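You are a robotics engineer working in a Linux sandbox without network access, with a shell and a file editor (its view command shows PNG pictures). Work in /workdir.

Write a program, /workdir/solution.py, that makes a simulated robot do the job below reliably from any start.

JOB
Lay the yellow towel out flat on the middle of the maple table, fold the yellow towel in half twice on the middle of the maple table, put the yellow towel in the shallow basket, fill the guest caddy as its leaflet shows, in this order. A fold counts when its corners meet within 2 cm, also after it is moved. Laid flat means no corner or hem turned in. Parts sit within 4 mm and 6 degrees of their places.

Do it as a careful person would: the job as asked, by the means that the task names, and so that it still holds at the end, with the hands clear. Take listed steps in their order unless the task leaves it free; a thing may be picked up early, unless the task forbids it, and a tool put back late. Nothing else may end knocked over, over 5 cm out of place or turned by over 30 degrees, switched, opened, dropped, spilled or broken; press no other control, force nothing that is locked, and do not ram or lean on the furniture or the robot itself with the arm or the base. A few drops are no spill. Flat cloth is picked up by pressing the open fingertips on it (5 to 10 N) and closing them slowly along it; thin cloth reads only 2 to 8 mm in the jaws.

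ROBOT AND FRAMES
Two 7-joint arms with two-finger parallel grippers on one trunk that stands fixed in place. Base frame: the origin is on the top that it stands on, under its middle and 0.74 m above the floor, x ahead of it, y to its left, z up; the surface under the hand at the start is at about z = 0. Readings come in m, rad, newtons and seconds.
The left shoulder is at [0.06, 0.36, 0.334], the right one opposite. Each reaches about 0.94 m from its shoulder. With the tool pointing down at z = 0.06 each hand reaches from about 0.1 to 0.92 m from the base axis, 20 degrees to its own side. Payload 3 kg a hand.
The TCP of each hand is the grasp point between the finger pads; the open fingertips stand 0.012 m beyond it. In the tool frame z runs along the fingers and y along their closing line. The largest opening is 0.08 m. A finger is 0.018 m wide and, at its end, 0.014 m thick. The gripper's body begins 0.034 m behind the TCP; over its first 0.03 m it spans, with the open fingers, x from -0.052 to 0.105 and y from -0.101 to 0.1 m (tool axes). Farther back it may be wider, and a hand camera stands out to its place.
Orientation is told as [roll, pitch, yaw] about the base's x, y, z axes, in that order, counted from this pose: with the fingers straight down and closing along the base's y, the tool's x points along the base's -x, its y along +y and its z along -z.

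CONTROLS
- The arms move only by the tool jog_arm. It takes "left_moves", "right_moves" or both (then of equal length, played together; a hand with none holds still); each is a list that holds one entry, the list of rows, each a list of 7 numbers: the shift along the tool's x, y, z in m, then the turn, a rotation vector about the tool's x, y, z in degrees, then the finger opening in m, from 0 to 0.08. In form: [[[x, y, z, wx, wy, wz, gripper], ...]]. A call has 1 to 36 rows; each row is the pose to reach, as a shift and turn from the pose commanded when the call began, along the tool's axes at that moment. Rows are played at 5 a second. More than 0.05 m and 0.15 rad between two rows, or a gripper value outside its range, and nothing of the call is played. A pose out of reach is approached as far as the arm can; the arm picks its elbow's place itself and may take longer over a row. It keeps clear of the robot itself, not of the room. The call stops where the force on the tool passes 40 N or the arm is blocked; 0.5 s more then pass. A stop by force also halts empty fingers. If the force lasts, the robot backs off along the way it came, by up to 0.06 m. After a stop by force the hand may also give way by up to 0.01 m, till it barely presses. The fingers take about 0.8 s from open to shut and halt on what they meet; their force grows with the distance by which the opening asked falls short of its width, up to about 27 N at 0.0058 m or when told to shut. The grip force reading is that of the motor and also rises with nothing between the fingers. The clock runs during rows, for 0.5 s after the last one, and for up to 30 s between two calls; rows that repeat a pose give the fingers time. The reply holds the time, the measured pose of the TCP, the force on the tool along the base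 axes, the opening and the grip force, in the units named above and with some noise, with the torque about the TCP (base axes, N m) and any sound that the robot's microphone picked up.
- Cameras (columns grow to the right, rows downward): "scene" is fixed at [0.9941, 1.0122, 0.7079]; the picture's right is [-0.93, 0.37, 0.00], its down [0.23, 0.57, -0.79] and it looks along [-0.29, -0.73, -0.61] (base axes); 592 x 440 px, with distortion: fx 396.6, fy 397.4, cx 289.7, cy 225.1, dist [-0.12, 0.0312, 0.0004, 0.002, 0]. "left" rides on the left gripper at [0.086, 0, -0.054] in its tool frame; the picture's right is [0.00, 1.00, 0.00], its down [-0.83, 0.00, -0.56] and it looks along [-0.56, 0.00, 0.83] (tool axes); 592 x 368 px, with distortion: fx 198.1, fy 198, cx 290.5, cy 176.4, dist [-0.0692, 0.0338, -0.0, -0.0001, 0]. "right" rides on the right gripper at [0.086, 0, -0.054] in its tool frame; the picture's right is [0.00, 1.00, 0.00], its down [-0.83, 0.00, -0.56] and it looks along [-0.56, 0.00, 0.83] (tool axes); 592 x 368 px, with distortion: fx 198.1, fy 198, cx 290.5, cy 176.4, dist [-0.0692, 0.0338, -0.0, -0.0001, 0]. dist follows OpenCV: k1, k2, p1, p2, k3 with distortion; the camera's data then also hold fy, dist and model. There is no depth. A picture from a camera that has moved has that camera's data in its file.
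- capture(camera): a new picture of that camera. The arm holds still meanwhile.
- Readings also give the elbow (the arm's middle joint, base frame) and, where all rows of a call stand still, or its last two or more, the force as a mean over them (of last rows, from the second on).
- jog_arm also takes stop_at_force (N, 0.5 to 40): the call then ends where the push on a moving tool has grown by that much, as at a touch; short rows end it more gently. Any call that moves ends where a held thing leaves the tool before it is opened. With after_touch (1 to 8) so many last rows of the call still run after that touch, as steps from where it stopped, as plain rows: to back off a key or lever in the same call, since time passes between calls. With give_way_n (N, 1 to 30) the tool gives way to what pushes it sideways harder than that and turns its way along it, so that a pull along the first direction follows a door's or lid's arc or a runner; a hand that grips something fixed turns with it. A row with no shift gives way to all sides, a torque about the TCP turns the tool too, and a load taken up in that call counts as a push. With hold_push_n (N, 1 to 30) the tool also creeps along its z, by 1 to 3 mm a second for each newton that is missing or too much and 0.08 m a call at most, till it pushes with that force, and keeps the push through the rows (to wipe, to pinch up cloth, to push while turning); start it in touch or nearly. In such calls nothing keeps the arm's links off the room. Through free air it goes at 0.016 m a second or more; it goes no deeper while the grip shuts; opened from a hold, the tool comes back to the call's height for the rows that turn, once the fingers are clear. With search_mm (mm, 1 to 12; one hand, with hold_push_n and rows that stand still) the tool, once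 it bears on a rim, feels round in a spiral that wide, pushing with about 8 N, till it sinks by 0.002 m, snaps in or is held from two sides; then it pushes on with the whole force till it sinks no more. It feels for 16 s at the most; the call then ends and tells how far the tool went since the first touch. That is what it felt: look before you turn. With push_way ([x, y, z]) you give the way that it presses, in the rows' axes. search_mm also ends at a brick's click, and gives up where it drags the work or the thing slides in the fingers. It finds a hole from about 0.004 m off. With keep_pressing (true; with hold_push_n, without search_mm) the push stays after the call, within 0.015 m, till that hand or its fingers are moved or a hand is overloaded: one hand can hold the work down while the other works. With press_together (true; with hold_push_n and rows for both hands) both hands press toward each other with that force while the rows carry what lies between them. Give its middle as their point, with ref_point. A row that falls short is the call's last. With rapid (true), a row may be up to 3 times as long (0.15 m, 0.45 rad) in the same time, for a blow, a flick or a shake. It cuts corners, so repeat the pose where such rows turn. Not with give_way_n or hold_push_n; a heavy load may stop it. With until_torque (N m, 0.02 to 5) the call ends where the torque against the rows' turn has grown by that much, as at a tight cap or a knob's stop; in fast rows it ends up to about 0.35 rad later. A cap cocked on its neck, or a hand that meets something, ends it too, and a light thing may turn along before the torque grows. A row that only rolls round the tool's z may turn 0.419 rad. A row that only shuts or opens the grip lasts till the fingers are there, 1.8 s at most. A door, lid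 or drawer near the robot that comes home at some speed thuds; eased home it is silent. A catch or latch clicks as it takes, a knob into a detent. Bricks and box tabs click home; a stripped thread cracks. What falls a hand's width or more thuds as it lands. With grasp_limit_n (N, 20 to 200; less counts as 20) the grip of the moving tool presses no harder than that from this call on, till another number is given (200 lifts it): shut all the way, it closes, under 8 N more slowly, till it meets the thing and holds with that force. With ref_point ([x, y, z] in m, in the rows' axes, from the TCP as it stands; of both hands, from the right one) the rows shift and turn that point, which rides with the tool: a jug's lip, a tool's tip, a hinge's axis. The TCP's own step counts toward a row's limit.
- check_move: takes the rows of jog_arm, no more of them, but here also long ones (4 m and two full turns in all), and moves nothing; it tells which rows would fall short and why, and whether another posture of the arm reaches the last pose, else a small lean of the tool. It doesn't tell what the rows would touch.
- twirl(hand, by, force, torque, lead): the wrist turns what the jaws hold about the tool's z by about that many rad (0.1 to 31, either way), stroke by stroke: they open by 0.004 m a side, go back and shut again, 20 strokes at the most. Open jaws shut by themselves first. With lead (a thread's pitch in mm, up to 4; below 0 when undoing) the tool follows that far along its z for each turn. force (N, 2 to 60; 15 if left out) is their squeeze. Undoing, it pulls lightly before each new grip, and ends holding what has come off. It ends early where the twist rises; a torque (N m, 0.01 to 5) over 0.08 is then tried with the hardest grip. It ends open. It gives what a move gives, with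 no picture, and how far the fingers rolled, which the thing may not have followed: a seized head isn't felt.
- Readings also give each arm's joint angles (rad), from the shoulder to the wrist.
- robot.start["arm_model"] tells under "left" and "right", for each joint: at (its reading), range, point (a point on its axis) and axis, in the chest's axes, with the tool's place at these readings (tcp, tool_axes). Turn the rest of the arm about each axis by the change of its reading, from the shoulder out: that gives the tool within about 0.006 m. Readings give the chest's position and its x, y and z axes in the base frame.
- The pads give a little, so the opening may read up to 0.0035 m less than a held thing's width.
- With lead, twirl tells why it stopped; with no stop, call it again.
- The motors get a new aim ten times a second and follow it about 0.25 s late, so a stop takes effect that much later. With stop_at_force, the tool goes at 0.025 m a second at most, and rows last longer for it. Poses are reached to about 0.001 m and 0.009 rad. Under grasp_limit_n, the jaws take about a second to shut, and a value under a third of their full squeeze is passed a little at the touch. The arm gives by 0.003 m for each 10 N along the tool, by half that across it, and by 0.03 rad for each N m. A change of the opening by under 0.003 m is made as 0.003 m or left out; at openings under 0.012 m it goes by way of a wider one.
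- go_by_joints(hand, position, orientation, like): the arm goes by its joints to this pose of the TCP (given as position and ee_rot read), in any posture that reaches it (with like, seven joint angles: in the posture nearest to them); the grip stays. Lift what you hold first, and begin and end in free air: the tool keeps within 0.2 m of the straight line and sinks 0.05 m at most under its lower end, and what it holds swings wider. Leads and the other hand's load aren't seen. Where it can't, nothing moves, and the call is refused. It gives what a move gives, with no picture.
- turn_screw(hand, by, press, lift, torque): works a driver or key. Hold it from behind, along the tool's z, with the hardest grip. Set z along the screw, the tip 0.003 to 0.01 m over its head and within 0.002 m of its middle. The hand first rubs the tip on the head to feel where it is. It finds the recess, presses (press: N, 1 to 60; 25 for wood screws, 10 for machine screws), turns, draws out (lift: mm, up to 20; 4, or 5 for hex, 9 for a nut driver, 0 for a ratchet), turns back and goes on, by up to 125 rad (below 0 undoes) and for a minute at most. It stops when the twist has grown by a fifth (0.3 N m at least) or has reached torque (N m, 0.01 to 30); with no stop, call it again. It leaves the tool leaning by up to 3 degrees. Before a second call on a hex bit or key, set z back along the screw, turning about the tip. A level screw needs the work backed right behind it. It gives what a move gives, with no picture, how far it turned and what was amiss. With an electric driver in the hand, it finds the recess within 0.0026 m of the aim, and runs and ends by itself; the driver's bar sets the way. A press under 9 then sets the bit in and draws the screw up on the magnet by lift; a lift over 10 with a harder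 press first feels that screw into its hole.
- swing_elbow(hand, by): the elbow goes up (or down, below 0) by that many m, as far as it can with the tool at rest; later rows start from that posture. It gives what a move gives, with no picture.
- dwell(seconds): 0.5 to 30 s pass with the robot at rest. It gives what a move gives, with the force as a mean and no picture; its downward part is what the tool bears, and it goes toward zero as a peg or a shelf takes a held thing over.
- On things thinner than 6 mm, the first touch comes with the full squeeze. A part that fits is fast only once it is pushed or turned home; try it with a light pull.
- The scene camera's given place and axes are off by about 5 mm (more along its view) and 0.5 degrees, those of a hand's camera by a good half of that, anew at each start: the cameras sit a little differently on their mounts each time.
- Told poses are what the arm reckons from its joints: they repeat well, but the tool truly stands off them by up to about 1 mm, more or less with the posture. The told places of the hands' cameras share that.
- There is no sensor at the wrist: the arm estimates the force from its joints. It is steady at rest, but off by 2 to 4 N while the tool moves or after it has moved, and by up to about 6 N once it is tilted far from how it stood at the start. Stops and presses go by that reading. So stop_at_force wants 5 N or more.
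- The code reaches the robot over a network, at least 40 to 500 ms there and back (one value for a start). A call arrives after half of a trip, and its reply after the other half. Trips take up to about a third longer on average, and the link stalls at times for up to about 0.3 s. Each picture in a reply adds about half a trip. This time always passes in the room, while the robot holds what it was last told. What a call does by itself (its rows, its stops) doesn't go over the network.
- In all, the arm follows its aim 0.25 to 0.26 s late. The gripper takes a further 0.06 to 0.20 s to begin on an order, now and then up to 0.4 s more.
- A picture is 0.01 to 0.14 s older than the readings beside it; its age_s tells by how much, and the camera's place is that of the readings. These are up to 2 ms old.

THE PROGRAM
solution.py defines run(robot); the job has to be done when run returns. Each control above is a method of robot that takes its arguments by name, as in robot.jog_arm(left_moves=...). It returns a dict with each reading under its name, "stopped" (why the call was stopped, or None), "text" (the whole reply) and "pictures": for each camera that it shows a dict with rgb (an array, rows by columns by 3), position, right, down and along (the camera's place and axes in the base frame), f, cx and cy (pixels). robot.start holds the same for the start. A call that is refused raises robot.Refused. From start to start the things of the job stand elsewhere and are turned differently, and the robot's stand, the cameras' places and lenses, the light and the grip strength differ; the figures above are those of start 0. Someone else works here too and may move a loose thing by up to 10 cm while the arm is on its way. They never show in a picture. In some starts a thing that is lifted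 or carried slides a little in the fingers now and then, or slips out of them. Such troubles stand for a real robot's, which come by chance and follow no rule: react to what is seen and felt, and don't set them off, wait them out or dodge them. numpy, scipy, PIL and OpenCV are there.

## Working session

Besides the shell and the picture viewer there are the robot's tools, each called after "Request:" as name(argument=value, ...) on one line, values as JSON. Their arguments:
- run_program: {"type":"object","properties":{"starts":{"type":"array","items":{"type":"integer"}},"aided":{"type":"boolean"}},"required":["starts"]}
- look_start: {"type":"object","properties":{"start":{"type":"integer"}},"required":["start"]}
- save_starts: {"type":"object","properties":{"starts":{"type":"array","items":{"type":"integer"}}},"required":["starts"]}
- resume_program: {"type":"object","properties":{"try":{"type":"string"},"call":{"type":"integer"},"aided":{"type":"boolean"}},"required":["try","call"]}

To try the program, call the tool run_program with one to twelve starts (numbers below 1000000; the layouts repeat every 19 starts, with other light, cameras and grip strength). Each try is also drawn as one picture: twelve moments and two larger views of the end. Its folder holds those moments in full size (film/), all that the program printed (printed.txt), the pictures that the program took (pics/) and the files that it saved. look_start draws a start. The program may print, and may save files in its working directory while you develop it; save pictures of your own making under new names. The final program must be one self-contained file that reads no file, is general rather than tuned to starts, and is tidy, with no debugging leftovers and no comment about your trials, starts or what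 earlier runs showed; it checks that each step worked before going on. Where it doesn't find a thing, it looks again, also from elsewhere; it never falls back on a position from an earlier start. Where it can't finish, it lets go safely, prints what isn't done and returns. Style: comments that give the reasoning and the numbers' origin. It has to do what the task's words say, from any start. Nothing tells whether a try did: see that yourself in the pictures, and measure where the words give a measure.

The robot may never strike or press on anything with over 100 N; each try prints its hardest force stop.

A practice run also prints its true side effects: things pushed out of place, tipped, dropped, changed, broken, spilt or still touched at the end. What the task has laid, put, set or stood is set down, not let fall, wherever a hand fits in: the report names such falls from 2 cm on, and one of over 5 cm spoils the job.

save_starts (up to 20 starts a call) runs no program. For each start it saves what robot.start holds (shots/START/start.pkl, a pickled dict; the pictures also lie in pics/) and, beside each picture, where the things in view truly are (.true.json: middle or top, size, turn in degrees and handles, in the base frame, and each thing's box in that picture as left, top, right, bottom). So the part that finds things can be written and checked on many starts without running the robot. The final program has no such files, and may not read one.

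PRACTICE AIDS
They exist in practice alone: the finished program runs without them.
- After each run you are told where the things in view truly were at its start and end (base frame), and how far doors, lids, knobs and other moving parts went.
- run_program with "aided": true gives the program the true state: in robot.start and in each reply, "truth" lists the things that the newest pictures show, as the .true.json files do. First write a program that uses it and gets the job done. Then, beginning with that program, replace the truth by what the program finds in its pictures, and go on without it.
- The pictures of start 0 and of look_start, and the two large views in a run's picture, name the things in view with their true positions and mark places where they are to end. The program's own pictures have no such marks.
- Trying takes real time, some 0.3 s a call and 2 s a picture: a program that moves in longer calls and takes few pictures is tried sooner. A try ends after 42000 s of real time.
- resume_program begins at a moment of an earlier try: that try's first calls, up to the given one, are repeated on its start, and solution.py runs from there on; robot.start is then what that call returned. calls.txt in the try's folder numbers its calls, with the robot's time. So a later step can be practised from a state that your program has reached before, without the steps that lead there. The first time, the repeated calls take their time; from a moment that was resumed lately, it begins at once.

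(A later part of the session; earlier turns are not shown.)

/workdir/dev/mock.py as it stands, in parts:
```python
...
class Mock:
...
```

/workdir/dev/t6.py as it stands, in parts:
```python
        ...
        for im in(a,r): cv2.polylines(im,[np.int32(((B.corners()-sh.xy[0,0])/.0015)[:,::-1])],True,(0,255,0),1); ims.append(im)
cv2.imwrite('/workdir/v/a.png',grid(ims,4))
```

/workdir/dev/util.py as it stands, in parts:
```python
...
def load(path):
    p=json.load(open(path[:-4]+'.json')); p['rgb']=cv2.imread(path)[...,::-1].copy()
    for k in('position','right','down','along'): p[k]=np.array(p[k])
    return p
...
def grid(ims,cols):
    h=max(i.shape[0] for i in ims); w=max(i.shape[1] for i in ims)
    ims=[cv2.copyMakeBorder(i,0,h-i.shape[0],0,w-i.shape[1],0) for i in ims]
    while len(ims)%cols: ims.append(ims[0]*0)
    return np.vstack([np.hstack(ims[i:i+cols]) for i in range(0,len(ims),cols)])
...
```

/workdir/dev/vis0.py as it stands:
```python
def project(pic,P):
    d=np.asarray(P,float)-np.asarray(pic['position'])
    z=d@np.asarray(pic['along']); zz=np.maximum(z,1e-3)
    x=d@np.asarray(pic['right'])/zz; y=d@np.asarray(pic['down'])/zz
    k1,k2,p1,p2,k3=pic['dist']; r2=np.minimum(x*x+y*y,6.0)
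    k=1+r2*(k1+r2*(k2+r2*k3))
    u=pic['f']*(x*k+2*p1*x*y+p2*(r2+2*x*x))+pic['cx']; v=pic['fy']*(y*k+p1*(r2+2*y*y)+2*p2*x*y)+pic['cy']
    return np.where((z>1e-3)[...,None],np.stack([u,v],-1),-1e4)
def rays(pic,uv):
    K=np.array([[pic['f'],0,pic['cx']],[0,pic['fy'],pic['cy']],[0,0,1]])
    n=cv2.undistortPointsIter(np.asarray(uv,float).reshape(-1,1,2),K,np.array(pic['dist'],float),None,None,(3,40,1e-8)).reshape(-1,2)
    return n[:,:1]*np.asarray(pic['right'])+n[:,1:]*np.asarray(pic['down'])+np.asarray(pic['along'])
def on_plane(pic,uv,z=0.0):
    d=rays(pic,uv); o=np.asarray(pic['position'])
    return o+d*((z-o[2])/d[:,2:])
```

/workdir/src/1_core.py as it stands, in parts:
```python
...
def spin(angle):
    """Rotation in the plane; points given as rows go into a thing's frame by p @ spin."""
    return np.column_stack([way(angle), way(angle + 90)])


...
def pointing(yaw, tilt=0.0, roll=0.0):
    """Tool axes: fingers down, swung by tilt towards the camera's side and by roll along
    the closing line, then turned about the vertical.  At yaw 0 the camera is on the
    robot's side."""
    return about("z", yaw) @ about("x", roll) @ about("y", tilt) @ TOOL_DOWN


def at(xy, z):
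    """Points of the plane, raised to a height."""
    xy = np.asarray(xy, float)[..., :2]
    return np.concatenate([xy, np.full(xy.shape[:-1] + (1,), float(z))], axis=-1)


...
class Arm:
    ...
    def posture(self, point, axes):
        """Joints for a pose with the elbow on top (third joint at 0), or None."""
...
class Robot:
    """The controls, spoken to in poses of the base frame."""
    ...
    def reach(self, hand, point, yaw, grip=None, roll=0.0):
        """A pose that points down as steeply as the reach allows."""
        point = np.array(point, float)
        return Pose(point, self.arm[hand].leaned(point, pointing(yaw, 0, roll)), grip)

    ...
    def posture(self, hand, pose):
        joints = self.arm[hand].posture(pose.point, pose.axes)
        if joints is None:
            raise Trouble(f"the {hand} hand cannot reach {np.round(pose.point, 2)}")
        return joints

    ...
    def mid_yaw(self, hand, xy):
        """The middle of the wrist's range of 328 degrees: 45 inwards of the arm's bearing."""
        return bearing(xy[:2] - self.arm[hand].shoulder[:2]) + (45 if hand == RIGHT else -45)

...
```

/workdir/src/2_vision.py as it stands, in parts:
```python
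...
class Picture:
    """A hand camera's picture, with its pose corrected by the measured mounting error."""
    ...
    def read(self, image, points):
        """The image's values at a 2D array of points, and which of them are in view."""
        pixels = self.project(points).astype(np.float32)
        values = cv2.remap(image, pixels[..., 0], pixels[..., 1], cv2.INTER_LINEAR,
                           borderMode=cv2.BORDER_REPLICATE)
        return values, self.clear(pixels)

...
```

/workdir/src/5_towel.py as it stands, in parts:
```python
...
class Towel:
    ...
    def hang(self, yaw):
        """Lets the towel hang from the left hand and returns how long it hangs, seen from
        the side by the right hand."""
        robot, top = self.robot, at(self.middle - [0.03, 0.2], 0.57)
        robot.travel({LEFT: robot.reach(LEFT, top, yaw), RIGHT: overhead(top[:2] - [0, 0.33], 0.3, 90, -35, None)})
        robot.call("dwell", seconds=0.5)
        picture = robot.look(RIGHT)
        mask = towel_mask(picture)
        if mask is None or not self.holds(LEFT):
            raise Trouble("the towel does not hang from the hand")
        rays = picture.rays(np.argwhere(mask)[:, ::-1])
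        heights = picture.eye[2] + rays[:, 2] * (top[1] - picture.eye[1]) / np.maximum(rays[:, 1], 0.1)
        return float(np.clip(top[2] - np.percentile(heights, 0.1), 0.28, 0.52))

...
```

```bash
cd /workdir; cat dev/t14.py | head -60; for s in 399 400 401 402 403 404 405 406 408 412 414 415; do echo -n "$s: "; grep -E "^END|^check 1" runs/058_start$s/log.txt | head -1 | cut -c1-40 | tr '\n' ' '; grep -E "^END" runs/058_start$s/log.txt | cut -c1-30; done
```

```text
exec(open('/workdir/dev/mock.py').read())
def note(*a): pass
for s in range(19):
    m=Mock([]); robot=m.R=Robot(m); room=mock_room(robot,s); T=Towel(robot,room); print('layout',s,T.middle.round(3),round(T.y_fold,3),end=' ')
    low=[1]; oj=m.jog_arm; j7=[]
    def jog(**k):
        r=oj(**k); j7.append(r['left_joint angles'][6])
        for h in HANDS:
            R=Rotation.from_euler('xyz',r[h+'_ee_rot']).as_matrix()@TOOL_DOWN
            low.append(room.clearance(np.array(r[h+'_position'])+hand_underside(.046)@R.T) if room.basket is not room.homes['basket'] else 1)
        return r
    m.jog_arm=jog
    def measure(xy,z,yaw=0):
        for turn in (0,180): robot.travel({RIGHT:T.aside(),LEFT:overhead(np.array([xy[0],max(xy[1],-.02)])-0.03*way(yaw-turn),.38,yaw-turn,15,None)})
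        return T.box._replace(angle=nearest(T.box.angle,90,180)),0
    T.measure=measure
    try:
        T.box=Box(T.middle,90,TOWEL_HALF); T.fold(1); T.fold(2); b=T.box
        room.basket=room.homes['basket']
        def again():
            robot.travel({LEFT:overhead(room.basket.middle-[.03,0],.45,0,15,None)}); return room.basket
        room.find_basket_again=again
        print('gap towel-basket %.3f'%room.basket.gap(b.corners()).min(),'caddy %.3f'%room.caddy.gap(b.corners()).min(),'clear %.3f'%min(low),'ends',T.ends,end=' '); T.stow(); print('j7',np.round([j7[-8],j7[-1]],2),robot.arm[LEFT].low[6],robot.arm[LEFT].high[6]); T.check_stowed(); retreat(robot)
    except Trouble as e: print(e)
399: check 1 [6.4,12.7] 11.66 [0.596,0.244] 9 END t=984/5462  [[406,519,16],
400: check 1 [4.2,7.3] 8.912 [0.591,0.293] 89 END t=1981/13844  [[408,605,25
401: check 1 [-10.6,-2.6] 12.32 [0.584,0.297] END t=2277/17889  [[377,653,24
402: check 1 [-6.0,4.6] 15.46 [0.589,0.227] 8 END t=625/3368  [[405,572,11],
403: check 1 [-1.0,10.4] 13.11 [0.597,0.255]  END t=1435/9280  [[441,665,27]
404: check 1 [-4.1,-1.6] 11.87 [0.566,0.311]  END t=1473/8565  [[402,647,18]
405: check 1 [0.5,7.5] 8.974 [0.589,0.095] 90 END t=616/3358  [[414,418,12],
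406: check 1 [3.4,8.8] 10.92 [0.592,0.276] 90 END t=2427/17246  [[384,504,16
408: check 1 [3.6,9.5] 9.613 [0.593,0.322] 90 END t=1583/9344  [[435,640,17]
412: check 1 [5.9,12.7] 11.41 [0.597,0.214] 8 END t=707/3593  [[443,478,13],
414: check 1 [0.8,6.1] 8.496 [0.588,-0.093] 8 END t=432/2485  [[393,101,14],
415: check 1 [3.9,9.4] 9.534 [0.591,0.298] 90 END t=577/3272  [[444,654,11],
```

```bash
cd /workdir; cat dev/mock.py; cat > dev/t20.py <<'E'
exec(open('/workdir/dev/mock.py').read())
def note(*a): pass
m=Mock([]); robot=m.R=Robot(m)
A=robot.arm[LEFT]; print(A.low,A.high)
for p in ([.55,.09,.57],[.56,.04,.57],[.56,-.1,.57],[.55,-.3,.57]):
    p=np.array(p); my=robot.mid_yaw(LEFT,p)
    print(p,my,''.join('#' if A.posture(*robot.reach(LEFT,p,y)[:2]) is not None else '.' for y in my+np.arange(-180,181,10)), A.posture(*robot.reach(LEFT,p,my)[:2]))
A=robot.arm[RIGHT]
for p in ([.36,-.36,.14],[.38,-.36,.14],[.4,-.36,.14]):
  for tilt in (0,-12,12):
    p=np.array(p); my=robot.mid_yaw(RIGHT,p)
    print(p,tilt,my,''.join('#' if A.posture(p,pointing(y,tilt)) is not None else '.' for y in my+np.arange(-180,181,10)), A.posture(p,pointing(my,tilt)))
E
python3 dev/t20.py; tail -22 runs/058_start414/log.txt | cut -c1-200
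```

```text
import sys,glob,time,pickle,os
exec(open('/workdir/dev/util.py').read())
for f in sorted(glob.glob('/workdir/src/*.py')): exec(open(f).read())
def report(*a): pass
class Mock:
    class Refused(Exception): pass
    def __init__(s,pics):
        s.start=pickle.load(open('/workdir/shots/0/start.pkl','rb')); s.start.pop('truth',None); s.now=dict(s.start); s.pics=pics; s.k=0; s.w=.005; s.R=None
    def jog_arm(s,**kw):
        now=dict(s.now); now['stopped']=None; now['text']=''
        for h in HANDS:
            if h+'_moves' not in kw: continue
            p=np.array(now[h+'_position']); R=Rotation.from_euler('xyz',now[h+'_ee_rot']).as_matrix()@TOOL_DOWN; lp,lR=p,R
            for r in kw[h+'_moves'][0]:
                q=p+R@r[:3]; Q=R@Rotation.from_rotvec(r[3:6],degrees=True).as_matrix()
                a=Rotation.from_matrix(lR.T@Q).as_rotvec()
                if np.linalg.norm(q-lp)>.05 or np.linalg.norm(a)>(.419 if np.linalg.norm(a[:2])<1e-4 and np.linalg.norm(q-lp)<1e-5 else .15): print('ROW TOO LONG')
                lp,lR=q,Q
                st=s.R.arm[h].stretch(q,Q)
                if st>.70: print('stretch',h,q.round(3),round(st,3))
                j=s.R.arm[h].posture(q,Q)
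                if j is None: print('no posture',h,q.round(3),Rotation.from_matrix(Q@TOOL_DOWN).as_euler('xyz',degrees=True).round())
                else:
                    if abs(j[6]-now[h+'_joint angles'][6])>1: print('WRIST JUMP',h,q.round(3))
                    now[h+'_joint angles']=j.tolist()
            now[h+'_position']=q.tolist(); now[h+'_ee_rot']=Rotation.from_matrix(Q@TOOL_DOWN).as_euler('xyz').tolist(); now[h+'_grip_width']=max(r[6],s.w)
            n=len(kw[h+'_moves'][0])
        now['time']+=n*.2+.8; s.now=now; return now
    def go_by_joints(s,hand,position,orientation,like):
        s.now=dict(s.now); s.now.update({hand+'_position':position,hand+'_ee_rot':orientation,hand+'_joint angles':like,'stopped':None}); return s.now
    def dwell(s,**k): return s.now
    def capture(s,camera):
        p=s.pics[min(s.k,len(s.pics)-1)]; s.k+=1; return {'pictures':{camera:p}}
def mock_room(robot,s):
    sys.path.insert(0,'/workdir/dev'); import lay2; t=lay2.truth(s)
    B=lambda n,half,d=0:Box(np.array(t[n]['centre'][:2]),t[n]['yaw']+d,np.array(half))
    r=Room.__new__(Room); r.robot=robot; r.y_mid=t['middle of the maple table']['top'][1]; r.edge=.74
    r.tray=B('gray toiletry tray',(.11,.075)); r.caddy=B('bamboo guest caddy',CADDY_HALF); r.homes={"basket":B("shallow basket",BASKET_HALF,-90)}
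    r.basket=Box(np.array([.28,r.y_mid+.3]),90,np.array(BASKET_HALF))
    m=r.caddy.corners()[:,1].max()
    if m>.085: r.caddy=r.caddy._replace(middle=r.caddy.middle-[0,m-.05])
    return r
[-2.86234 -1.72788 -2.86234  0.10472 -2.86234 -0.57596 -3.64774] [2.86234 1.72788 2.86234 3.03687 2.86234 3.12414 2.07694]
[0.55 0.09 0.57] -73.86060444099721 ..#################################.. [ 5.03676072e-01  6.13401644e-02  0.00000000e+00  1.37691357e+00
  1.55764494e-06  1.70341788e+00 -7.85358386e-01]
[0.56 0.04 0.57] -77.62444660443924 ..#################################.. [ 5.69380262e-01  1.94886905e-01  0.00000000e+00  1.19892665e+00
 -5.80231110e-06  1.74784595e+00 -7.85357365e-01]
[ 0.56 -0.1   0.57] -87.61976630619199 ..#################################.. [ 7.43840557e-01  3.18901287e-01  0.00000000e+00  1.09576466e+00
 -1.05812303e-05  1.48262769e+00 -7.85371201e-01]
[ 0.55 -0.3   0.57] -98.41450858872292 ..#################################.. [ 9.32254535e-01  5.42729188e-01  0.00000000e+00  9.93840164e-01
  3.04152547e-06  8.37079864e-01 -7.85410383e-01]
[ 0.36 -0.36  0.14] 0 45.0 ..................................... None
[ 0.36 -0.36  0.14] -12 45.0 ........................############. None
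[ 0.36 -0.36  0.14] 12 45.0 ......################............... [ 0.04272917 -0.2683504   0.          2.92982664 -0.23485799  0.64884568
 -0.54323984]
[ 0.38 -0.36  0.14] 0 45.0 ..#################################.. [ 9.67441071e-05 -2.69095226e-01  0.00000000e+00  2.97640528e+00
 -3.42947417e-06  4.34349418e-01 -7.85273411e-01]
[ 0.38 -0.36  0.14] -12 45.0 .....##..............###############. None
[ 0.38 -0.36  0.14] 12 45.0 ...######################............ [ 0.04026795 -0.20836702  0.          2.86864034 -0.23520354  0.64975767
 -0.54555581]
[ 0.4  -0.36  0.14] 0 45.0 ..#################################.. [ 9.07286978e-05 -2.09247786e-01  0.00000000e+00  2.91511345e+00
  7.19128322e-07  4.35788396e-01 -7.85281273e-01]
[ 0.4  -0.36  0.14] -12 45.0 .....#####........##################. [ 0.04403225 -0.22750759  0.          2.97837893  0.54361207  0.27316214
 -1.25715582]
[ 0.4  -0.36  0.14] 12 45.0 .###########################......... [ 0.03846848 -0.15212038  0.          2.80705837 -0.23410542  0.65475703
 -0.54894357]
lotion merit 0.94 share 0.98 foot 0.0030
candle merit 0.94 share 1.00 foot 0.0030
dish merit 0.51 share 0.66 foot 0.0041
soap merit 0.94 share 0.97 foot 0.0032
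cup merit 0.74 share 0.98 foot 0.0030
shampoo grip 140 140 0 [7.9,8.0]
Trouble: the right hand cannot reach [ 0.36 -0.36  0.14]. 
  T trouble t=408 [-48.3,71.9,-147.5] [0.408, -0.402, 0.043] [0.004, 0.082] 0
tray merit 0.80
shampoo merit 0.86 share 0.97 foot 0.0026
body wash merit 0.96 share 0.94 foot 0.0024
lotion merit 0.92 share 0.95 foot 0.0028
candle merit 0.94 share 1.00 foot 0.0029
dish merit 0.48 share 0.71 foot 0.0041
soap merit 0.94 share 0.96 foot 0.0027
cup merit 0.57 share 0.98 foot 0.0027
shampoo grip 140 140 0 [8.0,8.0]
Trouble: the right hand cannot reach [ 0.36 -0.36  0.14]. 
  T trouble t=420 [-49.6,71.7,-146.3] [0.408, -0.402, 0.043] [0.004, 0.082] 0
basket merit 1.34 [0.499,0.167] -9
basket now (array([0.499, 0.167]), np.float64(-9.0)) (array([0.514, 0.164]), np.float64(-10.0)) 431.6
END t=432/2485  [[393,101,14],[391,110,11],[380,105,28],[383,101,21]] 0.27 GAP4 14
```

```bash
cd /workdir; f(){ grep -v "merit" runs/058_start$1/log.txt | sed -e 's/SHORT stopped in row \(.\) (\(.*\) hand): the held thing left the tool; the commanded pose is now the measured one/SLIP \1 \2/' -e 's/\[\[.*\]\]//' | grep -v "^Trouble: stopped" | cut -c1-110 | sed -n "$2"p; }; echo 404; f 404 1,95
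```

```text
404
room 0.3197 0.742 (array([0.485, 0.578]), 4.0) (array([ 0.444, -0.026]), 94.0) (array([0.635, 0.046]), -102.0)
basket now (array([0.487, 0.579]), 4.0) (array([0.221, 0.62 ]), -90.0) 31.6
slide grip 0.0112 [-0.3,-0.2,1.9]
basket now (array([0.224, 0.617]), np.float64(90.0)) (array([0.221, 0.62 ]), -90.0) 59.8
caddy now (array([0.634, 0.049]), -103.0) (array([ 0.634, -0.061]), -103.0)
slide grip 0.0291 [-0.2,1.3,0.4]
caddy now (array([ 0.633, -0.06 ]), -103.0) (array([ 0.633, -0.06 ]), -103.0)
towel plan [0.585,0.32] 0.32 0.155
look t=102/318 a0.28 198x163@549,336,78 f33  0.29 
 pinched m0 [554.6,245.7,18.6,8.4,-59.5]
 hangs 0.4096
look t=143/642 a0.33 330x119@579,374,96 f29  0.33 
 pinched m0 [623.5,242.3,19.1,8.1,-36.6]
 hangs 0.438
trailed t=177/914 a1.59 1323x138@626,878,76 f57  0.35 
 pinched m0 [507.6,258.3,18.6,6.4,117.3]
 taut 0.328 0.3995 0.438 0.0039 0.0036
look t=213/1194 a0.34 412x87@660,323,90 f46  0.35 
 hem -5.963 [0.625,0.125] [0.577,0.461] True True
 pinched m0 [596.9,427.4,16.3,7.6,7.9] [635.8,161.8,20.7,7.6,8.0]
 taut 0.2285 0.3715 0.39 0.0042 0.0067
look t=253/1481 a0.59 411x180@676,286,105 f59  0.6 
 hem -7.335 [0.663,0.069] [0.539,0.459] True True
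 pinched m0 [565.2,424.8,16.3,0.0,17.3] [665.4,111.1,18.4,6.2,17.9]
Trouble: a pinch came up empty. 
look t=279/1689 a0.59 410x154@674,290,94 f46  0.59 
 hem -6.405 [0.662,0.075] [0.54,0.44] True True
 pinched m1 [571.0,407.7,16.2,7.8,18.5] [665.6,122.1,19.0,7.6,18.8]
 taut 0.2609 0.3028 0.39 0.0067 0.0042
look t=320/2063 a0.40 357x177@655,309,96 f113  0.41 
 pinched m0 [703.2,456.3,20.9,7.0,41.8]
 hangs 0.4382
trailed t=355/2361 a1.15 1382x113@611,914,84 f141  0.34 
 pinched m0 [523.7,253.9,18.5,8.4,61.7]
 taut 0.3282 0.4378 0.4382 0.0062 0.0078
look t=392/2693 a0.56 483x152@639,310,90 f118  0.57 
 pinched m0 [589.1,236.9,17.4,7.3,-172.9]
 hangs 0.4215
look t=438/3065 a0.37 399x112@580,378,89 f39  0.39 GAP2 [0,0] [14,35]
 pinched m0 [562.4,201.1,20.5,8.4,-115.1]
 hangs 0.4972
trailed t=475/3351 a0.95 1326x106@665,910,80 f57  0.26 
 pinched m0 [543.0,305.3,20.9,7.8,52.5]
 taut 0.3872 0.4322 0.4972 0 0.0042
Trouble: the towel slid out of the fingers. 
look t=518/3700 a0.27 209x142@612,237,71 f45  0.28 
 pinched m0 [681.6,298.9,19.7,8.1,36.5]
 hangs 0.3648
look t=558/3949 a0.28 282x136@540,408,91 f70  0.29 
 pinched m0 [507.8,292.5,17.1,0.0,-83.4]
Trouble: a pinch came up empty. 
look t=578/4055 a0.28 280x137@541,409,91 f69  0.29 
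 pinched m1 [534.1,527.3,24.8,6.7,-28.8]
 hangs 0.2901
look t=618/4314 a0.35 251x186@572,405,67 f81  0.36 
 pinched m0 [589.8,295.8,16.3,6.4,-89.1]
 hangs 0.4767
trailed t=655/4573 a1.32 1317x154@652,875,79 f79  0.38 
 pinched m0 [516.6,251.3,16.8,7.3,78.2]
 taut 0.3667 0.4757 0.4767 0.0039 0.0064
look t=691/4832 a0.46 511x135@638,315,91 f110  0.48 
 pinched m0 [563.6,238.3,16.3,6.2,-170.5]
SLIP 3 left [0.562,0.238,0.142,0.562,0.238,0.142] [-0.1,0.2,0.3,2.3,-0.1,0.6,-1.9]
look t=721/4959 a0.54 333x246@653,299,54 f159  0.56 
 pinched m0 [505.3,245.6,16.3,6.7,-175.7]
SLIP 4 left [0.505,0.246,0.142,0.504,0.246,0.143] [-0.2,0.1,0.5,2.5,-0.1,0.5,-1.3]
look t=751/5098 a0.60 326x246@617,280,47 f118  0.62 
 hem -3.953 [0.418,0.237] [0.63,0.477] True True
 pinched m0 [641.6,469.8,23.8,7.0,-41.8] [451.7,259.6,16.8,7.0,-41.5]
 taut 0.2434 0.3224 0.39 0.0039 0.0042
look t=792/5433 a0.75 413x202@643,330,88 f25  0.75 
 hem -7.966 [0.537,0.133] [0.559,0.541] True True
 pinched m0 [570.2,500.0,16.0,8.1,-3.1] [555.7,170.3,16.9,6.4,-3.0]
 taut 0.29 0.321 0.39 0.0031 0.0059
look t=833/5690 a0.96 403x272@590,321,89 f42  0.97 
 hem -7.825 [0.718,0.116] [0.722,0.521] True True
 pinched m0 [707.2,486.7,16.1,7.0,-0.8] [698.6,152.9,18.3,8.1,29.4]
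 taut 0.2939 0.3333 0.39 0.0031 0.0042
look t=874/5978 a0.95 402x269@568,308,84 f12  0.97 
look t=882/6000 a0.96 404x270@568,307,84 f11  0.97 
look t=889/6020 a0.96 404x271@563,314,84 f13  0.97 
check 1 [-4.1,-1.6] 11.87 [0.566,0.311] 84.4
 pinched m0 [680.3,295.5,17.2,4.2,-185.7] [452.9,319.4,17.7,4.2,-5.5]
look t=931/6311 a0.49 272x204@624,271,90 f11  0.5 GAP2 [2,-2] [1,-2]
look t=938/6331 a0.49 273x204@620,277,90 f6  0.5 GAP2 [2,-2] [1,-2]
check 2 [2.3,-3.2] 8.678 [0.622,0.274] 89.62
 pinched m0 [703.1,273.8,21.8,9.2,-180.4] [543.7,276.5,21.3,8.7,-0.1]
look t=975/6678 a0.25 206x138@590,238,90 f8  0.27 GAP4 20
look t=985/6709 a0.25 206x139@587,244,90 f7  0.27 GAP4 20
check 4 [2.2,2.1] 7.211 [0.588,0.241] 90.31
basket now (array([0.223, 0.615]), np.float64(90.0)) (array([0.487, 0.579]), np.float64(4.0)) 991.7
slide grip 0.0109 [-1.3,1.4,1.2]
basket now (array([0.493, 0.577]), np.float64(5.0)) (array([0.487, 0.579]), np.float64(4.0)) 1018
look t=1023/6845 a0.25 205x137@590,239,90 f8  0.27 GAP4 20
look t=1032/6875 a0.25 206x139@587,244,90 f6  0.27 GAP4 20
```

```bash
cd /workdir; ls runs/058_start404/; grep -n "left the tool" runs/058_start404/calls.txt | cut -c1-300 | head; sed -n 1,5p runs/058_start404/calls.txt | cut -c1-300; cat runs/058_start404/printed.txt | head -20
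```

```text
calls.txt
film
film.png
log.txt
pics
printed.txt
solution.py
1 4.1 s jog_arm
2 6.5 s jog_arm
3 7.0 s capture
4 10.8 s jog_arm
5 11.3 s capture
Trouble: a pinch came up empty.
Trouble: the towel slid out of the fingers.
Trouble: a pinch came up empty.
Trouble: stopped in row 3 (left hand): the held thing left the tool; the commanded pose is now the measured one.
Trouble: stopped in row 4 (left hand): the held thing left the tool; the commanded pose is now the measured one.
Trouble: the shampoo did not go down into its seat.
Trouble: stopped in row 4 (left hand): the held thing left the tool; the commanded pose is now the measured one.
Done: the towel lies folded in the basket and the caddy is filled.
```

```bash
cd /workdir; f(){ grep -v "merit" runs/058_start$1/log.txt | sed -e 's/SHORT stopped in row \(.\) (\(.*\) hand): the held thing left the tool; the commanded pose is now the measured one/SLIP \1 \2/' -e 's/\[\[.*\]\]//' | grep -v "^Trouble: stopped" | cut -c1-100 | grep -B$3 -A$4 "$2"; }; echo 400; f 400 SLIP 2 1 | head -40; echo 408; f 408 SLIP 1 1 | head -30
```

```text
400
trailed t=997/7185 a1.81 1242x136@681,828,79 f73  0.32 
 pinched m0 [594.7,240.1,17.8,6.5,89.2]
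SLIP 3 right [0.593,0.24,0.081,0.595,0.24,0.148] [0.407,1.133,0.604,1.21,-0.422,0.689,-0.623]
trailed t=1014/7328 a1.83 1280x132@686,847,79 f76  0.32 
 pinched m0 [591.1,243.9,17.6,6.1,89.5]
SLIP 3 right [0.59,0.243,0.081,0.591,0.244,0.148] [0.454,1.112,0.541,1.21,-0.332,0.677,-0.665]
trailed t=1033/7470 a1.87 1278x134@686,848,79 f75  0.32 
 pinched m0 [586.7,243.4,16.8,6.5,88.0]
SLIP 3 right [0.584,0.242,0.07,0.587,0.243,0.147] [0.585,1.14,0.421,1.059,-0.34,0.878,-0.585]
trailed t=1050/7610 a1.86 1273x134@684,844,79 f74  0.31 
 pinched m0 [583.6,243.3,16.8,5.6,87.7]
SLIP 3 right [0.582,0.243,0.077,0.584,0.243,0.147] [0.593,1.117,0.403,1.079,-0.316,0.871,-0.586]
look t=1083/7854 a0.26 188x173@617,244,26 f30  0.27 
408
 pinched m0 [513.6,297.3,16.5,6.3,-97.1]
SLIP 3 left [0.513,0.298,0.072,0.514,0.297,0.147] [-2.1,-0.4,2.3,2.5,0.8,0.5,-2.1]
look t=160/777 a0.36 280x167@543,413,97 f72  0.36 
 pinched m0 [510.9,294.5,16.6,5.5,-93.5]
SLIP 4 left [0.51,0.294,0.142,0.51,0.294,0.142] [-1.6,-0.4,1.8,2.5,0.7,0.7,-0.9]
look t=188/908 a0.37 278x169@529,365,92 f73  0.36 
 pinched m0 [485.1,253.7,16.5,6.7,-102.4]
SLIP 3 left [0.484,0.254,0.086,0.485,0.254,0.147] [0.0,0.2,0.2,2.6,-0.1,0.3,-1.4]
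look t=212/1021 a0.37 284x167@531,368,95 f72  0.37 
--
 pinched m0 [551.9,176.0,16.2,6.0,-89.4]
SLIP 3 left [0.551,0.176,0.078,0.552,0.176,0.146] [-0.1,0.4,0.4,2.3,-0.4,0.5,-0.9]
look t=276/1379 a0.50 348x208@581,340,103 f105  0.48 
 pinched m0 [555.8,178.6,16.4,6.7,-90.8]
SLIP 3 left [0.555,0.179,0.142,0.555,0.179,0.142] [-0.1,0.3,0.4,2.3,-0.2,0.6,-0.3]
look t=302/1541 a0.52 389x170@560,316,80 f73  0.5 
--
 pinched m0 [618.2,488.8,18.0,6.7,49.2]
SLIP 3 left [0.616,0.489,0.08,0.618,0.489,0.148] [-0.4,0.5,0.2,2.1,-0.2,0.5,0.8]
look t=437/2618 a0.71 409x196@542,317,88 f12  0.69 
```

```bash
cd /workdir; ls runs/058_start408/pics | head -30 | tr '\n' ' '; cat dev/util.py | head -60; grep -n "capture" runs/058_start408/calls.txt | sed -n 8,24p | tr '\n' ';'
```

```text
000_left.json 000_left.png 000_right.json 000_right.png 000_scene.json 000_scene.png 004_left.json 004_left.png 006_left.json 006_left.png 007_left.json 007_left.png 010_left.json 010_left.png 013_right.json 013_right.png 015_right.json 015_right.png 018_left.json 018_left.png 020_left.json 020_left.png 035_left.json 035_left.png 040_right.json 040_right.png 056_right.json 056_right.png 059_left.json 059_left.png import json,cv2,numpy as np,glob,os,pickle
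exec(open('/workdir/dev/vis0.py').read())
def load(path):
    p=json.load(open(path[:-4]+'.json')); p['rgb']=cv2.imread(path)[...,::-1].copy()
    for k in('position','right','down','along'): p[k]=np.array(p[k])
    return p
def truth(s):
    seen={}
    for c in ['scene','left','right']:
        for t in json.load(open(f'/workdir/shots/{s}/pics/000_{c}.true.json'))['things']: seen[t['name']]=t
    return seen
def grid(ims,cols):
    h=max(i.shape[0] for i in ims); w=max(i.shape[1] for i in ims)
    ims=[cv2.copyMakeBorder(i,0,h-i.shape[0],0,w-i.shape[1],0) for i in ims]
    while len(ims)%cols: ims.append(ims[0]*0)
    return np.vstack([np.hstack(ims[i:i+cols]) for i in range(0,len(ims),cols)])
def run_pics(d,cam=None):
    return [load(f) for f in sorted(glob.glob(f'/workdir/runs/{d}/pics/*.png')) if not os.path.basename(f).startswith('000') and (cam is None or cam in f)]
def seen(d): return json.load(open(f'/workdir/runs/{d}/seen.json'))
DATA=[os.path.basename(os.path.dirname(f)) for f in sorted(glob.glob('/workdir/runs/03[89]*/seen.json'))]
def rect_view(p,c,yaw,z,w,h,res):
    U,V=np.meshgrid(np.arange(-w,w,res),np.arange(h,-h,-res)); a=np.radians(yaw)
    uv=project(p,np.stack([c[0]+U*np.cos(a)-V*np.sin(a),c[1]+U*np.sin(a)+V*np.cos(a),U*0+z],-1)).astype(np.float32)
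    return cv2.remap(p['rgb'][...,::-1].copy(),uv[...,0],uv[...,1],cv2.INTER_CUBIC)
def note(*a): print(*a)
16:16 28.6 s capture;27:27 54.3 s capture;31:31 63.4 s capture;43:43 93.4 s capture;45:45 98.0 s capture;46:46 98.5 s capture;57:57 123.8 s capture;63:63 136.9 s capture;64:64 137.4 s capture;75:75 160.6 s capture;76:76 161.1 s capture;87:87 188.0 s capture;88:88 188.6 s capture;99:99 212.8 s capture;100:100 213.3 s capture;111:111 240.2 s capture;117:117 252.8 s capture;
```

```bash
cd /workdir; sed -n 1,215p src/2_vision.py
```

```text
# ------------------------------------------------------------------------------ pictures

CLEAR_ROWS = 226  # below this row a hand's camera sees its own fingers


class Picture:
    """A hand camera's picture, with its pose corrected by the measured mounting error."""

    def __init__(self, data, mount):
        self.data, self.rgb = data, data["rgb"]
        told = np.column_stack([data["right"], data["down"], data["along"]])
        self.eye = np.array(data["position"]) + told @ mount[:3]
        self.axes = told @ Rotation.from_rotvec(mount[3:]).as_matrix()
        self.matrix = np.array([[data["f"], 0, data["cx"]], [0, data["fy"], data["cy"]], [0, 0, 1]])
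        self.smooth = self.tint = None

    def project(self, points):
        local = (points - self.eye) @ self.axes
        x, y = (local[..., i] / np.maximum(local[..., 2], 1e-3) for i in (0, 1))
        k1, k2, p1, p2, k3 = self.data["dist"]
        r2 = np.minimum(x * x + y * y, 6.0)
        k = 1 + r2 * (k1 + r2 * (k2 + r2 * k3))
        bent = np.stack([x * k + 2 * p1 * x * y + p2 * (r2 + 2 * x * x),
                         y * k + 2 * p2 * x * y + p1 * (r2 + 2 * y * y)], axis=-1)
        return bent * self.matrix.diagonal()[:2] + self.matrix[:2, 2]

    def rays(self, pixels):
        flat = cv2.undistortPointsIter(np.reshape(pixels, (-1, 1, 2)).astype(float), self.matrix,
                                       np.array(self.data["dist"], float), None, None, (3, 30, 1e-6))
        return at(flat[:, 0], 1) @ self.axes.T

    def on_plane(self, pixels, z):
        rays = self.rays(pixels)
        return self.eye[:2] + rays[:, :2] * (z - self.eye[2]) / np.minimum(rays[:, 2:], -0.1)

    def clear(self, pixels):
        return ((pixels > 2) & (pixels < [self.rgb.shape[1] - 3, CLEAR_ROWS])).all(axis=-1)

    def read(self, image, points):
        """The image's values at a 2D array of points, and which of them are in view."""
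        pixels = self.project(points).astype(np.float32)
        values = cv2.remap(image, pixels[..., 0], pixels[..., 1], cv2.INTER_LINEAR,
                           borderMode=cv2.BORDER_REPLICATE)
        return values, self.clear(pixels)

    def colours(self):
        if self.smooth is None:
            self.smooth = cv2.GaussianBlur(self.rgb.astype(np.float32), (0, 0), 0.7)
        return self.smooth

    def tints(self):
        """log(R/G), log(B/G) and log G, less those of the maple table.  This takes out
        the exposure and the colour cast, and most of the shadows."""
        if self.tint is None:
            red, green, blue = cv2.split(np.log(self.colours() + 8))
            tint = cv2.merge([red - green, blue - green, green])
            some = tint[:CLEAR_ROWS:3, ::3].reshape(-1, 3)
            wood = some[(np.abs(some[:, :2] - [0.37, -0.42]) < 0.22).all(axis=1)]
            self.tint = tint - np.float32(np.median(wood, 0) if len(wood) > 200 else [0.33, -0.41, 4.5])
        return self.tint


# Colours as ranges of the first two tints.
HUES = {"green": ((-3.0, -0.5), (-1.5, 0.15)), "orange": ((0.22, 0.9), (-1.5, -0.05)),
        "pink": ((0.05, 0.5), (0.28, 0.65)), "purple": ((-0.1, 0.6), (0.7, 3.0)),
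        "blue": ((-3.0, -0.48), (0.38, 3.0)), "white": ((-0.42, -0.13), (0.1, 0.5))}


def hue(picture, name):
    (a0, a1), (b0, b1) = HUES[name]
    return np.float32(cv2.inRange(picture.tints(), (a0, b0, -9), (a1, b1, 9)) > 0)


class Sheet:
    """A map of the table round a point; rows run along x and columns along y."""

    def __init__(self, middle, half, cell):
        self.cell = cell
        self.xy = middle[:2] + self.offsets(*half)

    def offsets(self, half_x, half_y):
        x, y = (np.arange(-round(h / self.cell), round(h / self.cell) + 1) for h in (half_x, half_y))
        return np.stack(np.meshgrid(x, y, indexing="ij"), axis=-1) * self.cell

    def draw(self, picture, image, z):
        values, seen = picture.read(image, at(self.xy, z))
        return values * seen.reshape(seen.shape + (1,) * (values.ndim - 2))

    def peak(self, scores):
        cell = np.unravel_index(np.argmax(scores), scores.shape)
        return float(scores[cell]), self.xy[cell]

    def find_box(self, half, angles, score):
        """The best pose of a rectangular thing.  score gets the map's offsets in the
        thing's frame, to build its stencils from, and returns a map of merits."""
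        offsets = self.offsets(*[np.hypot(*half) + 0.025] * 2)

        def best(trials):
            return max(((*self.peak(score(offsets @ spin(a))), a) for a in trials), key=lambda t: t[0])
        merit, middle, angle = best(best(angles)[2] + np.arange(-4, 5))
        return merit, Box(middle, float(angle), np.array(half))


def mean_under(values, stencil):
    """For every cell, the mean of a map under a stencil that is centred there."""
    weights = np.float32(stencil) / max(np.count_nonzero(stencil), 1)
    return cv2.filter2D(np.float32(values), -1, weights, borderType=cv2.BORDER_CONSTANT)


def band(distance, low, high):
    return (distance > low) & (distance <= high)


def find_front_edge(picture):
    """x of the table's front edge: the line along y across which the brightness jumps at
    most places."""
    sheet = Sheet(np.array([0.75, picture.eye[1]]), (0.15, 0.35), 0.002)
    light, seen = picture.read(picture.tints(), at(sheet.xy, 0))
    jump = np.abs(ndimage.gaussian_filter1d(light, 1.2, axis=0, order=1)).sum(axis=-1) * seen
    return float(sheet.xy[np.argmax(np.percentile(jump, 35, axis=1)), 0, 0])


BASKET_HALF, BASKET_FLOOR, BASKET_RIM = (0.153, 0.118), 0.008, 0.046


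def find_basket(picture):
    """Wicker is the only thing here with a strong fine pattern in the colours of wood.  Its
    braided rim, 13 mm wide, looks like the table, but the walls within it are dark."""
    tints = picture.tints()
    light = np.ascontiguousarray(tints[..., 2])
    wood = (np.abs(tints[..., 0]) < 0.2) & (tints[..., 1] < 0.15)
    rough = np.minimum(np.abs(light - cv2.medianBlur(light, 5)) / 0.05, 1) * wood
    dark = np.clip(cv2.GaussianBlur(light, (0, 0), 5) - light, -0.2, 0.2) / 0.2 * wood
    sheet = Sheet(picture.eye + [0.03, 0, 0], (0.33, 0.35), 0.003)
    rough, dark = (sheet.draw(picture, np.float32(image), BASKET_RIM - 0.004) for image in (rough, dark))

    def score(local):
        gap = beyond_box(local, BASKET_HALF) + 0.013
        return (mean_under(rough, band(gap, -0.025, 0)) - mean_under(rough, band(gap, 0.01, 0.03))
                + mean_under(dark, band(gap, -0.01, 0)) - mean_under(dark, band(gap, 0, 0.01)))
    merit, basket = sheet.find_box(BASKET_HALF, range(-45, 135, 6), score)
    note('basket merit %.2f' % merit, basket.middle, basket.angle)  #DBG
    return basket if merit > 1.05 else None  # a basket in full view has 1.3 or more


def find_tray(picture):
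    """The grey tray with what stands on it: a rectangle that is not the colour of wood."""
    tints, half = picture.tints(), (0.11, 0.075)
    sheet = Sheet(picture.eye, (0.25, 0.35), 0.004)
    grey = sheet.draw(picture, np.float32((tints[..., 1] > 0.15) & (tints[..., 2] < 0.1)), 0.012)
    grey -= sheet.draw(picture, np.float32(tints[..., 1] > 0.8), 0.012)

    def score(local):
        gap = beyond_box(local, half)
        return mean_under(grey, gap < 0) - mean_under(np.abs(grey), band(gap, 0.004, 0.024))
    merit, tray = sheet.find_box(half, range(0, 180, 6), score)
    note('tray merit %.2f' % merit)  #DBG
    return tray if merit > 0.25 else None


def find_tub(picture):
    """Points of the blue tub that stands beyond the basket."""
    sheet = Sheet(picture.eye + [0, 0.25, 0], (0.4, 0.3), 0.008)
    blue = ndimage.binary_opening(sheet.draw(picture, hue(picture, "blue"), 0.03) > 0.5, iterations=2)
    return sheet.xy[blue & ~ndimage.binary_erosion(blue)]


# ------------------------------------------------------------------------------ round things

RED, GREEN, BLUE = range(3)
# A level circle, this high over a thing's foot.  Each of its edges has a radius and is
# brighter outside (+1) or inside (-1) in the channel that shows it best.
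Rim = namedtuple("Rim", "height channel edges")
# hold is the TCP's height over the foot: enough for the fingertips to stay above the seat.
Part = namedtuple("Part", "name hue radius height hold seat rim")
CAP = Rim(0.078, BLUE, ((0.01, -1),))
# In the order of the leaflet, each with the seat that it shows, in the caddy's frame.
PARTS = (
    Part("shampoo", "green", 0.015, 0.078, 0.052, (-0.076, 0.033, 0.005), CAP),
    Part("body wash", "orange", 0.015, 0.078, 0.052, (-0.030, 0.033, 0.005), CAP),
    Part("lotion", "pink", 0.015, 0.078, 0.052, (0.016, 0.033, 0.005), CAP),
    Part("candle", "purple", 0.021, 0.043, 0.037, (0.069, 0.032, 0.005),
         Rim(0.0428, GREEN, ((0.0184, -1),))),
    Part("dish", "blue", 0.028, 0.022, 0.026, (-0.048, -0.026, 0.005),
         Rim(0.0207, BLUE, ((0.0247, 1), (0.028, -1)))),
    Part("soap", "white", 0.0205, 0.022, 0.0235, (-0.048, -0.026, 0.019),
         Rim(0.0205, RED, ((0.0201, -1),))),
    Part("cup", "white", 0.025, 0.070, 0.052, (0.036, -0.028, 0.005),
         Rim(0.0707, BLUE, ((0.0218, 1),))))
CANDLE, DISH, SOAP = PARTS[3:6]
RECESSED = tuple(part for part in PARTS if part is not SOAP)  # the soap's seat is the dish
CADDY_HALF, CADDY_TOP, TRAY_FLOOR = (0.1, 0.062), 0.015, 0.004
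PLAY = 0.0008  # a recess is this much wider in radius than its part
SPOKES = 48


def rim_pixels(picture, middle, radius, sign, reach, channel):
    """Where a level circle's edge crosses each of its spokes, searched within reach."""
    steps = np.arange(-reach, reach, 0.0001)
    points = at(middle[:2] + circle(SPOKES)[:, None] * (radius + steps)[:, None], middle[2])
    colours, seen = picture.read(picture.colours(), points)
    slope = sign * ndimage.gaussian_filter1d(colours[..., channel], 4, axis=1, order=1)
    crests = (slope == ndimage.maximum_filter1d(slope, 7, axis=1)) & seen
    crests[:, :2] = crests[:, -2:] = False
    merit = slope * crests * (1 - 0.5 * (steps / reach) ** 2)
    good = merit.max(axis=1) > 0.12  # grey levels in 0.1 mm; grain stays below this
    return picture.project(points[np.arange(SPOKES), merit.argmax(axis=1)][good])


def robust_fit(misses, start, scale):
    return optimize.least_squares(misses, start, loss="cauchy", f_scale=scale, x_scale=0.001).x


def fit_rim(pictures, foot, rim):
```

```bash
cd /workdir; sed -n '/^# -.* cloth/,$p' src/2_vision.py | head -130; cat > dev/t21.py <<'E'
exec(open('/workdir/dev/mock.py').read())
import re
def note(*a): pass
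# for every single-hand corner pinch: the last picture of that hand, rectified round the pinch, with the finger pads
tiles=[]
for run in sys.argv[1:]:
    d='/workdir/runs/'+run
    calls=[l.split() for l in open(d+'/calls.txt')]
    pics=sorted(glob.glob(d+'/pics/*_left.png')+glob.glob(d+'/pics/*_right.png'))
    L=[l for l in open(d+'/log.txt') if 'merit' not in l]
    t=None
    J=[(json.load(open(p[:-4]+'.json')),p) for p in pics]
    print(J[5][0].keys()); break
E
python3 dev/t21.py 058_start408; sed -n 55,78p runs/058_start408/calls.txt | tr '\n' ';'; ls runs/058_start408/pics/*.png | sed -n 12,26p | xargs -n1 basename | tr '\n' ' '
```

```text
# ------------------------------------------------------------------------------ cloth

TOWEL_HALF = np.array([0.208, 0.136])
LAYER = 0.0065  # what each layer of the towel adds to the height
STEP = 0.002  # between the points of an outline


def yellowness(picture):
    """About 0 on wood, 0.65 on the towel and 0.35 in its deepest shadows."""
    tints = picture.tints()
    return -(tints[..., 0] + tints[..., 1]) * (tints[..., 0] > -0.45)


def towel_mask(picture):
    yellow = yellowness(picture)
    patches, count = ndimage.label(yellow > 0.31)
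    sizes = np.bincount(patches[yellow > 0.48], minlength=count + 1)
    return ndimage.binary_fill_holes(patches == sizes.argmax()) if sizes.max() > 150 else None


def find_outline(picture, z=0.005):
    """The towel's outline on a level plane, as points in counter-clockwise order."""
    mask = towel_mask(picture)
    if mask is None:
        return None
    fine = cv2.resize(cv2.GaussianBlur(np.float32(mask), (0, 0), 0.7), None, fx=3, fy=3) > 0.5
    contour = max(cv2.findContours(np.uint8(fine), cv2.RETR_EXTERNAL, cv2.CHAIN_APPROX_NONE)[0], key=len)
    points = ndimage.gaussian_filter1d(picture.on_plane((contour[:, 0] - 1) / 3, z), 2, axis=0, mode="wrap")
    points = np.vstack([points, points[0]])[::1 if cv2.contourArea(np.float32(points), True) > 0 else -1]
    run = np.r_[0, np.cumsum(np.linalg.norm(np.diff(points, axis=0), axis=1))]
    return np.column_stack([np.interp(np.arange(0, run[-1], STEP), run, c) for c in points.T])


def share_open(outline):
    """How much of the towel's area the outline encloses."""
    return cv2.contourArea(np.float32(outline)) / (4 * TOWEL_HALF.prod())


def depth_in(outline, points):
    contour = np.float32(outline * 1000)
    return np.array([cv2.pointPolygonTest(contour, tuple(p * 1000), True) for p in points]) / 1000


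# sides: the directions in which the outline leaves the point, forwards and backwards.
# flaw is 0 for a right angle between straight sides and below 1 for a likely true corner.
Tip = namedtuple("Tip", "xy sides flaw")


def find_tips(outline):
    def opening(steps):
        back, ahead = (np.roll(outline, s, axis=0) - outline for s in (steps, -steps))
        return (bearing(back.T) - bearing(ahead.T)) % 360
    angles, tips = (opening(6) + opening(12)) / 2, []
    for i in np.flatnonzero((angles == ndimage.minimum_filter1d(angles, 15, mode="wrap")) & (angles < 140)):
        legs = [outline[(i + s * np.arange(3, 21)) % len(outline)] for s in (1, -1)]
        sides = [unit(leg[-4:].mean(axis=0) - leg[:4].mean(axis=0)) for leg in legs]
        bend = max(np.abs((leg - leg.mean(axis=0)) @ [-s[1], s[0]]).max() for leg, s in zip(legs, sides))
        tips.append(Tip(outline[i], sides, abs(np.degrees(np.arccos(sides[0] @ sides[1])) - 88) / 30 + bend / 0.005))
    return tips


def trace_hem(picture, tip, side):
    """Follows the hem that leaves a corner, along the outline and on over other cloth, where
    it throws a thin shadow.  Returns its points and how clear it is, from 0 to 1."""
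    along, across = tip.sides[side], way(bearing(tip.sides[side]) + (-90 if side else 90))
    s, t = np.arange(0, 0.44, 0.004), np.arange(-0.15, 0.15, 0.001)
    points = tip.xy + s[:, None, None] * along + t[:, None] * across
    cloth = picture.read(np.float32(towel_mask(picture)), at(points, LAYER))[0]
    light = ndimage.gaussian_filter1d(picture.read(picture.tints(), at(points, LAYER))[0][..., 2], 1, axis=0)

    def beside(values, steps):
        return np.roll(values, -steps, axis=-1)
    shadow = (np.minimum(beside(light, 4), beside(light, -5)) - light) * beside(cloth, 4)
    signs = np.maximum(beside(cloth, 3) - beside(cloth, -3), np.clip(shadow / 0.06, 0, 1))
    total, moves = [-np.abs(t) * 1000], []
    for row in signs[1:]:
        options = np.array([beside(total[-1], k) - 0.1 * k * k for k in range(-2, 3)])
        moves.append(options.argmax(axis=0) - 2)
        total.append(options.max(axis=0) + row - 0.4)
    end, lane = np.unravel_index(np.argmax(total), signs.shape)
    lanes = [lane]
    for move in moves[:end][::-1]:
        lanes.insert(0, (lanes[0] + move[lanes[0]]) % len(t))
    return points[np.arange(end + 1), lanes], signs[np.arange(end + 1), lanes].mean()


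def fit_cloth(outline):
    """The rectangle that fits an outline, with its long side first, and the largest distance
    of the outline from it or of its corners from the outline."""
    middle, size, angle = cv2.minAreaRect(np.float32(outline))
    if size[0] < size[1]:
        size, angle = size[::-1], angle + 90

    start = np.r_[middle, np.radians(angle), np.divide(size, 2)]

    def unpack(state):
        return Box(state[:2], nearest(np.degrees(state[2]), 90, 180), state[3:])
    box = unpack(robust_fit(lambda state: np.r_[unpack(state).gap(outline), 0.1 * (state - start)], start, 0.003))
    return box, max(np.abs(box.gap(outline)).max(), -depth_in(outline, box.corners()).min())
dict_keys(['position', 'right', 'down', 'along', 'f', 'cx', 'cy', 'fy', 'dist', 'model', 'age_s'])
55 122.2 s jog_arm;56 123.5 s dwell;57 123.8 s capture;58 128.6 s jog_arm;59 130.0 s jog_arm;60 131.9 s jog_arm;61 133.3 s jog_arm;62 136.5 s jog_arm;63 136.9 s capture;64 137.4 s capture;65 139.3 s jog_arm;66 141.1 s jog_arm;67 142.5 s jog_arm;68 144.2 s jog_arm;69 152.4 s jog_arm;70 153.6 s jog_arm;71 155.2 s jog_arm;72 156.7 s jog_arm;73 158.3 s jog_arm;74 160.3 s jog_arm;75 160.6 s capture;76 161.1 s capture;77 164.8 s jog_arm;78 166.3 s jog_arm;035_left.png 040_right.png 056_right.png 059_left.png 060_scene.png 074_right.png 082_left.png 083_scene.png 095_left.png 097_scene.png 110_left.png 111_scene.png 123_left.png 124_scene.png 136_right.png 
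```

```bash
cd /workdir; cat > dev/t21.py <<'E'
exec(open('/workdir/dev/mock.py').read())
import re
def note(*a): pass
good,bad=[],[]
for run in sys.argv[2:]:
    d='/workdir/runs/'+run
    pics=sorted(glob.glob(d+'/pics/*.png'),key=lambda p:int(os.path.basename(p).split('_')[0]))[3:]
    L=[l for l in open(d+'/log.txt') if 'merit' not in l]
    pairs=[pics[i-1] for i,p in enumerate(pics) if 'scene' in p]
    k=-1; cur=None
    for i,l in enumerate(L):
        if re.match(r'\w+ t=\d+/',l): k+=1; cur=pairs[k] if k<len(pairs) else None; kind=l.split()[0]
        if l.startswith(' pinched') and cur and l.count('[')==1 and kind in('look','trailed') and not L[i-1].startswith('basket') and not L[i-1].startswith('check'):
            x,y,z,w,yaw=eval(l.split()[2]); nxt=L[i+1]
            res='EMPTY' if 'empty' in nxt else 'SLIP' if 'left the tool' in nxt else 'NOHANG' if 'not hang' in nxt else 'ok'
            P=Picture(load(cur),np.zeros(6)); c=np.array([x,y])/1000
            U,V=np.meshgrid(np.arange(-.07,.07,.001),np.arange(.07,-.07,-.001))
            pts=at(c+np.stack([U,V],-1)@spin(yaw).T,.006)
            im=P.read(P.rgb[...,::-1].copy(),pts)[0].copy()
            for s in(-1,1): cv2.rectangle(im,(61,70+s*23),(79,70+s*37),(255,0,0),1)
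            cv2.putText(im,'%s %s %.1f z%.0f'%(run[-3:],res,w,z),(1,10),0,.36,(0,0,255) if res!='ok' else (0,0,0),1)
            cv2.putText(im,l.split()[1]+kind[0],(1,135),0,.36,(0,0,0),1)
            (good if res=='ok' else bad).append(im)
print(len(good),len(bad))
cv2.imwrite('/workdir/v/a.png',grid(bad[:40] if sys.argv[1]=='bad' else good[::max(1,len(good)//40)][:40],10))
E
python3 dev/t21.py bad $(cd runs; ls -d 058_*)
```

```text
182 37
```

View /workdir/v/a.png

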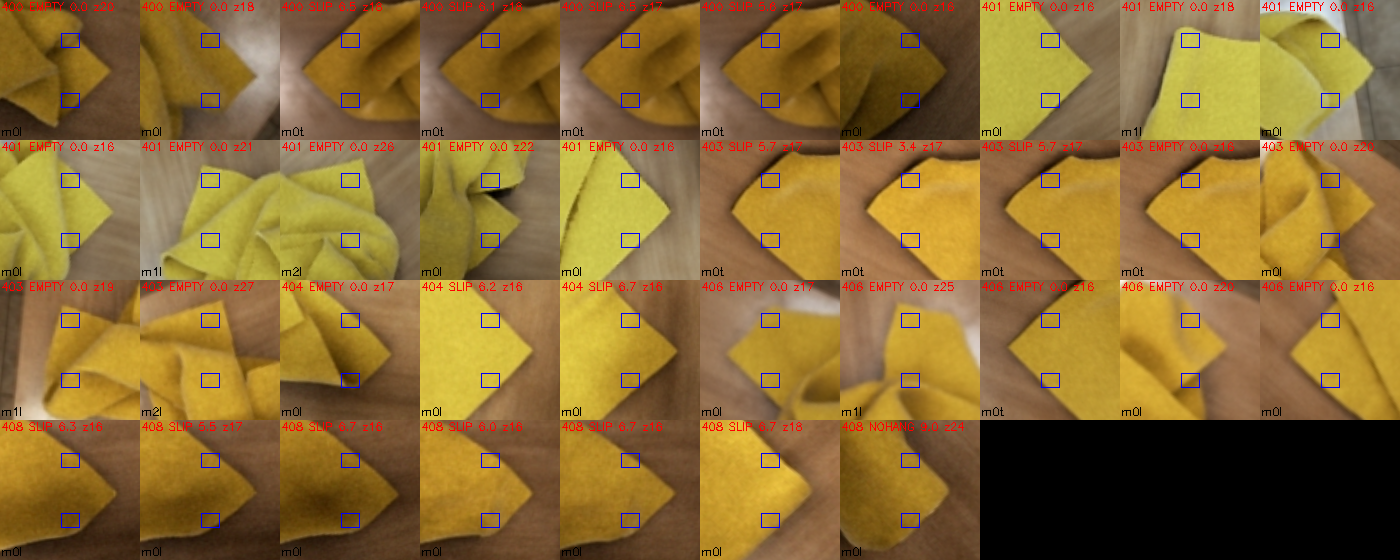

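```bash
cd /workdir; python3 dev/t21.py good $(cd runs; ls -d 058_*)
```

```text
182 37
```

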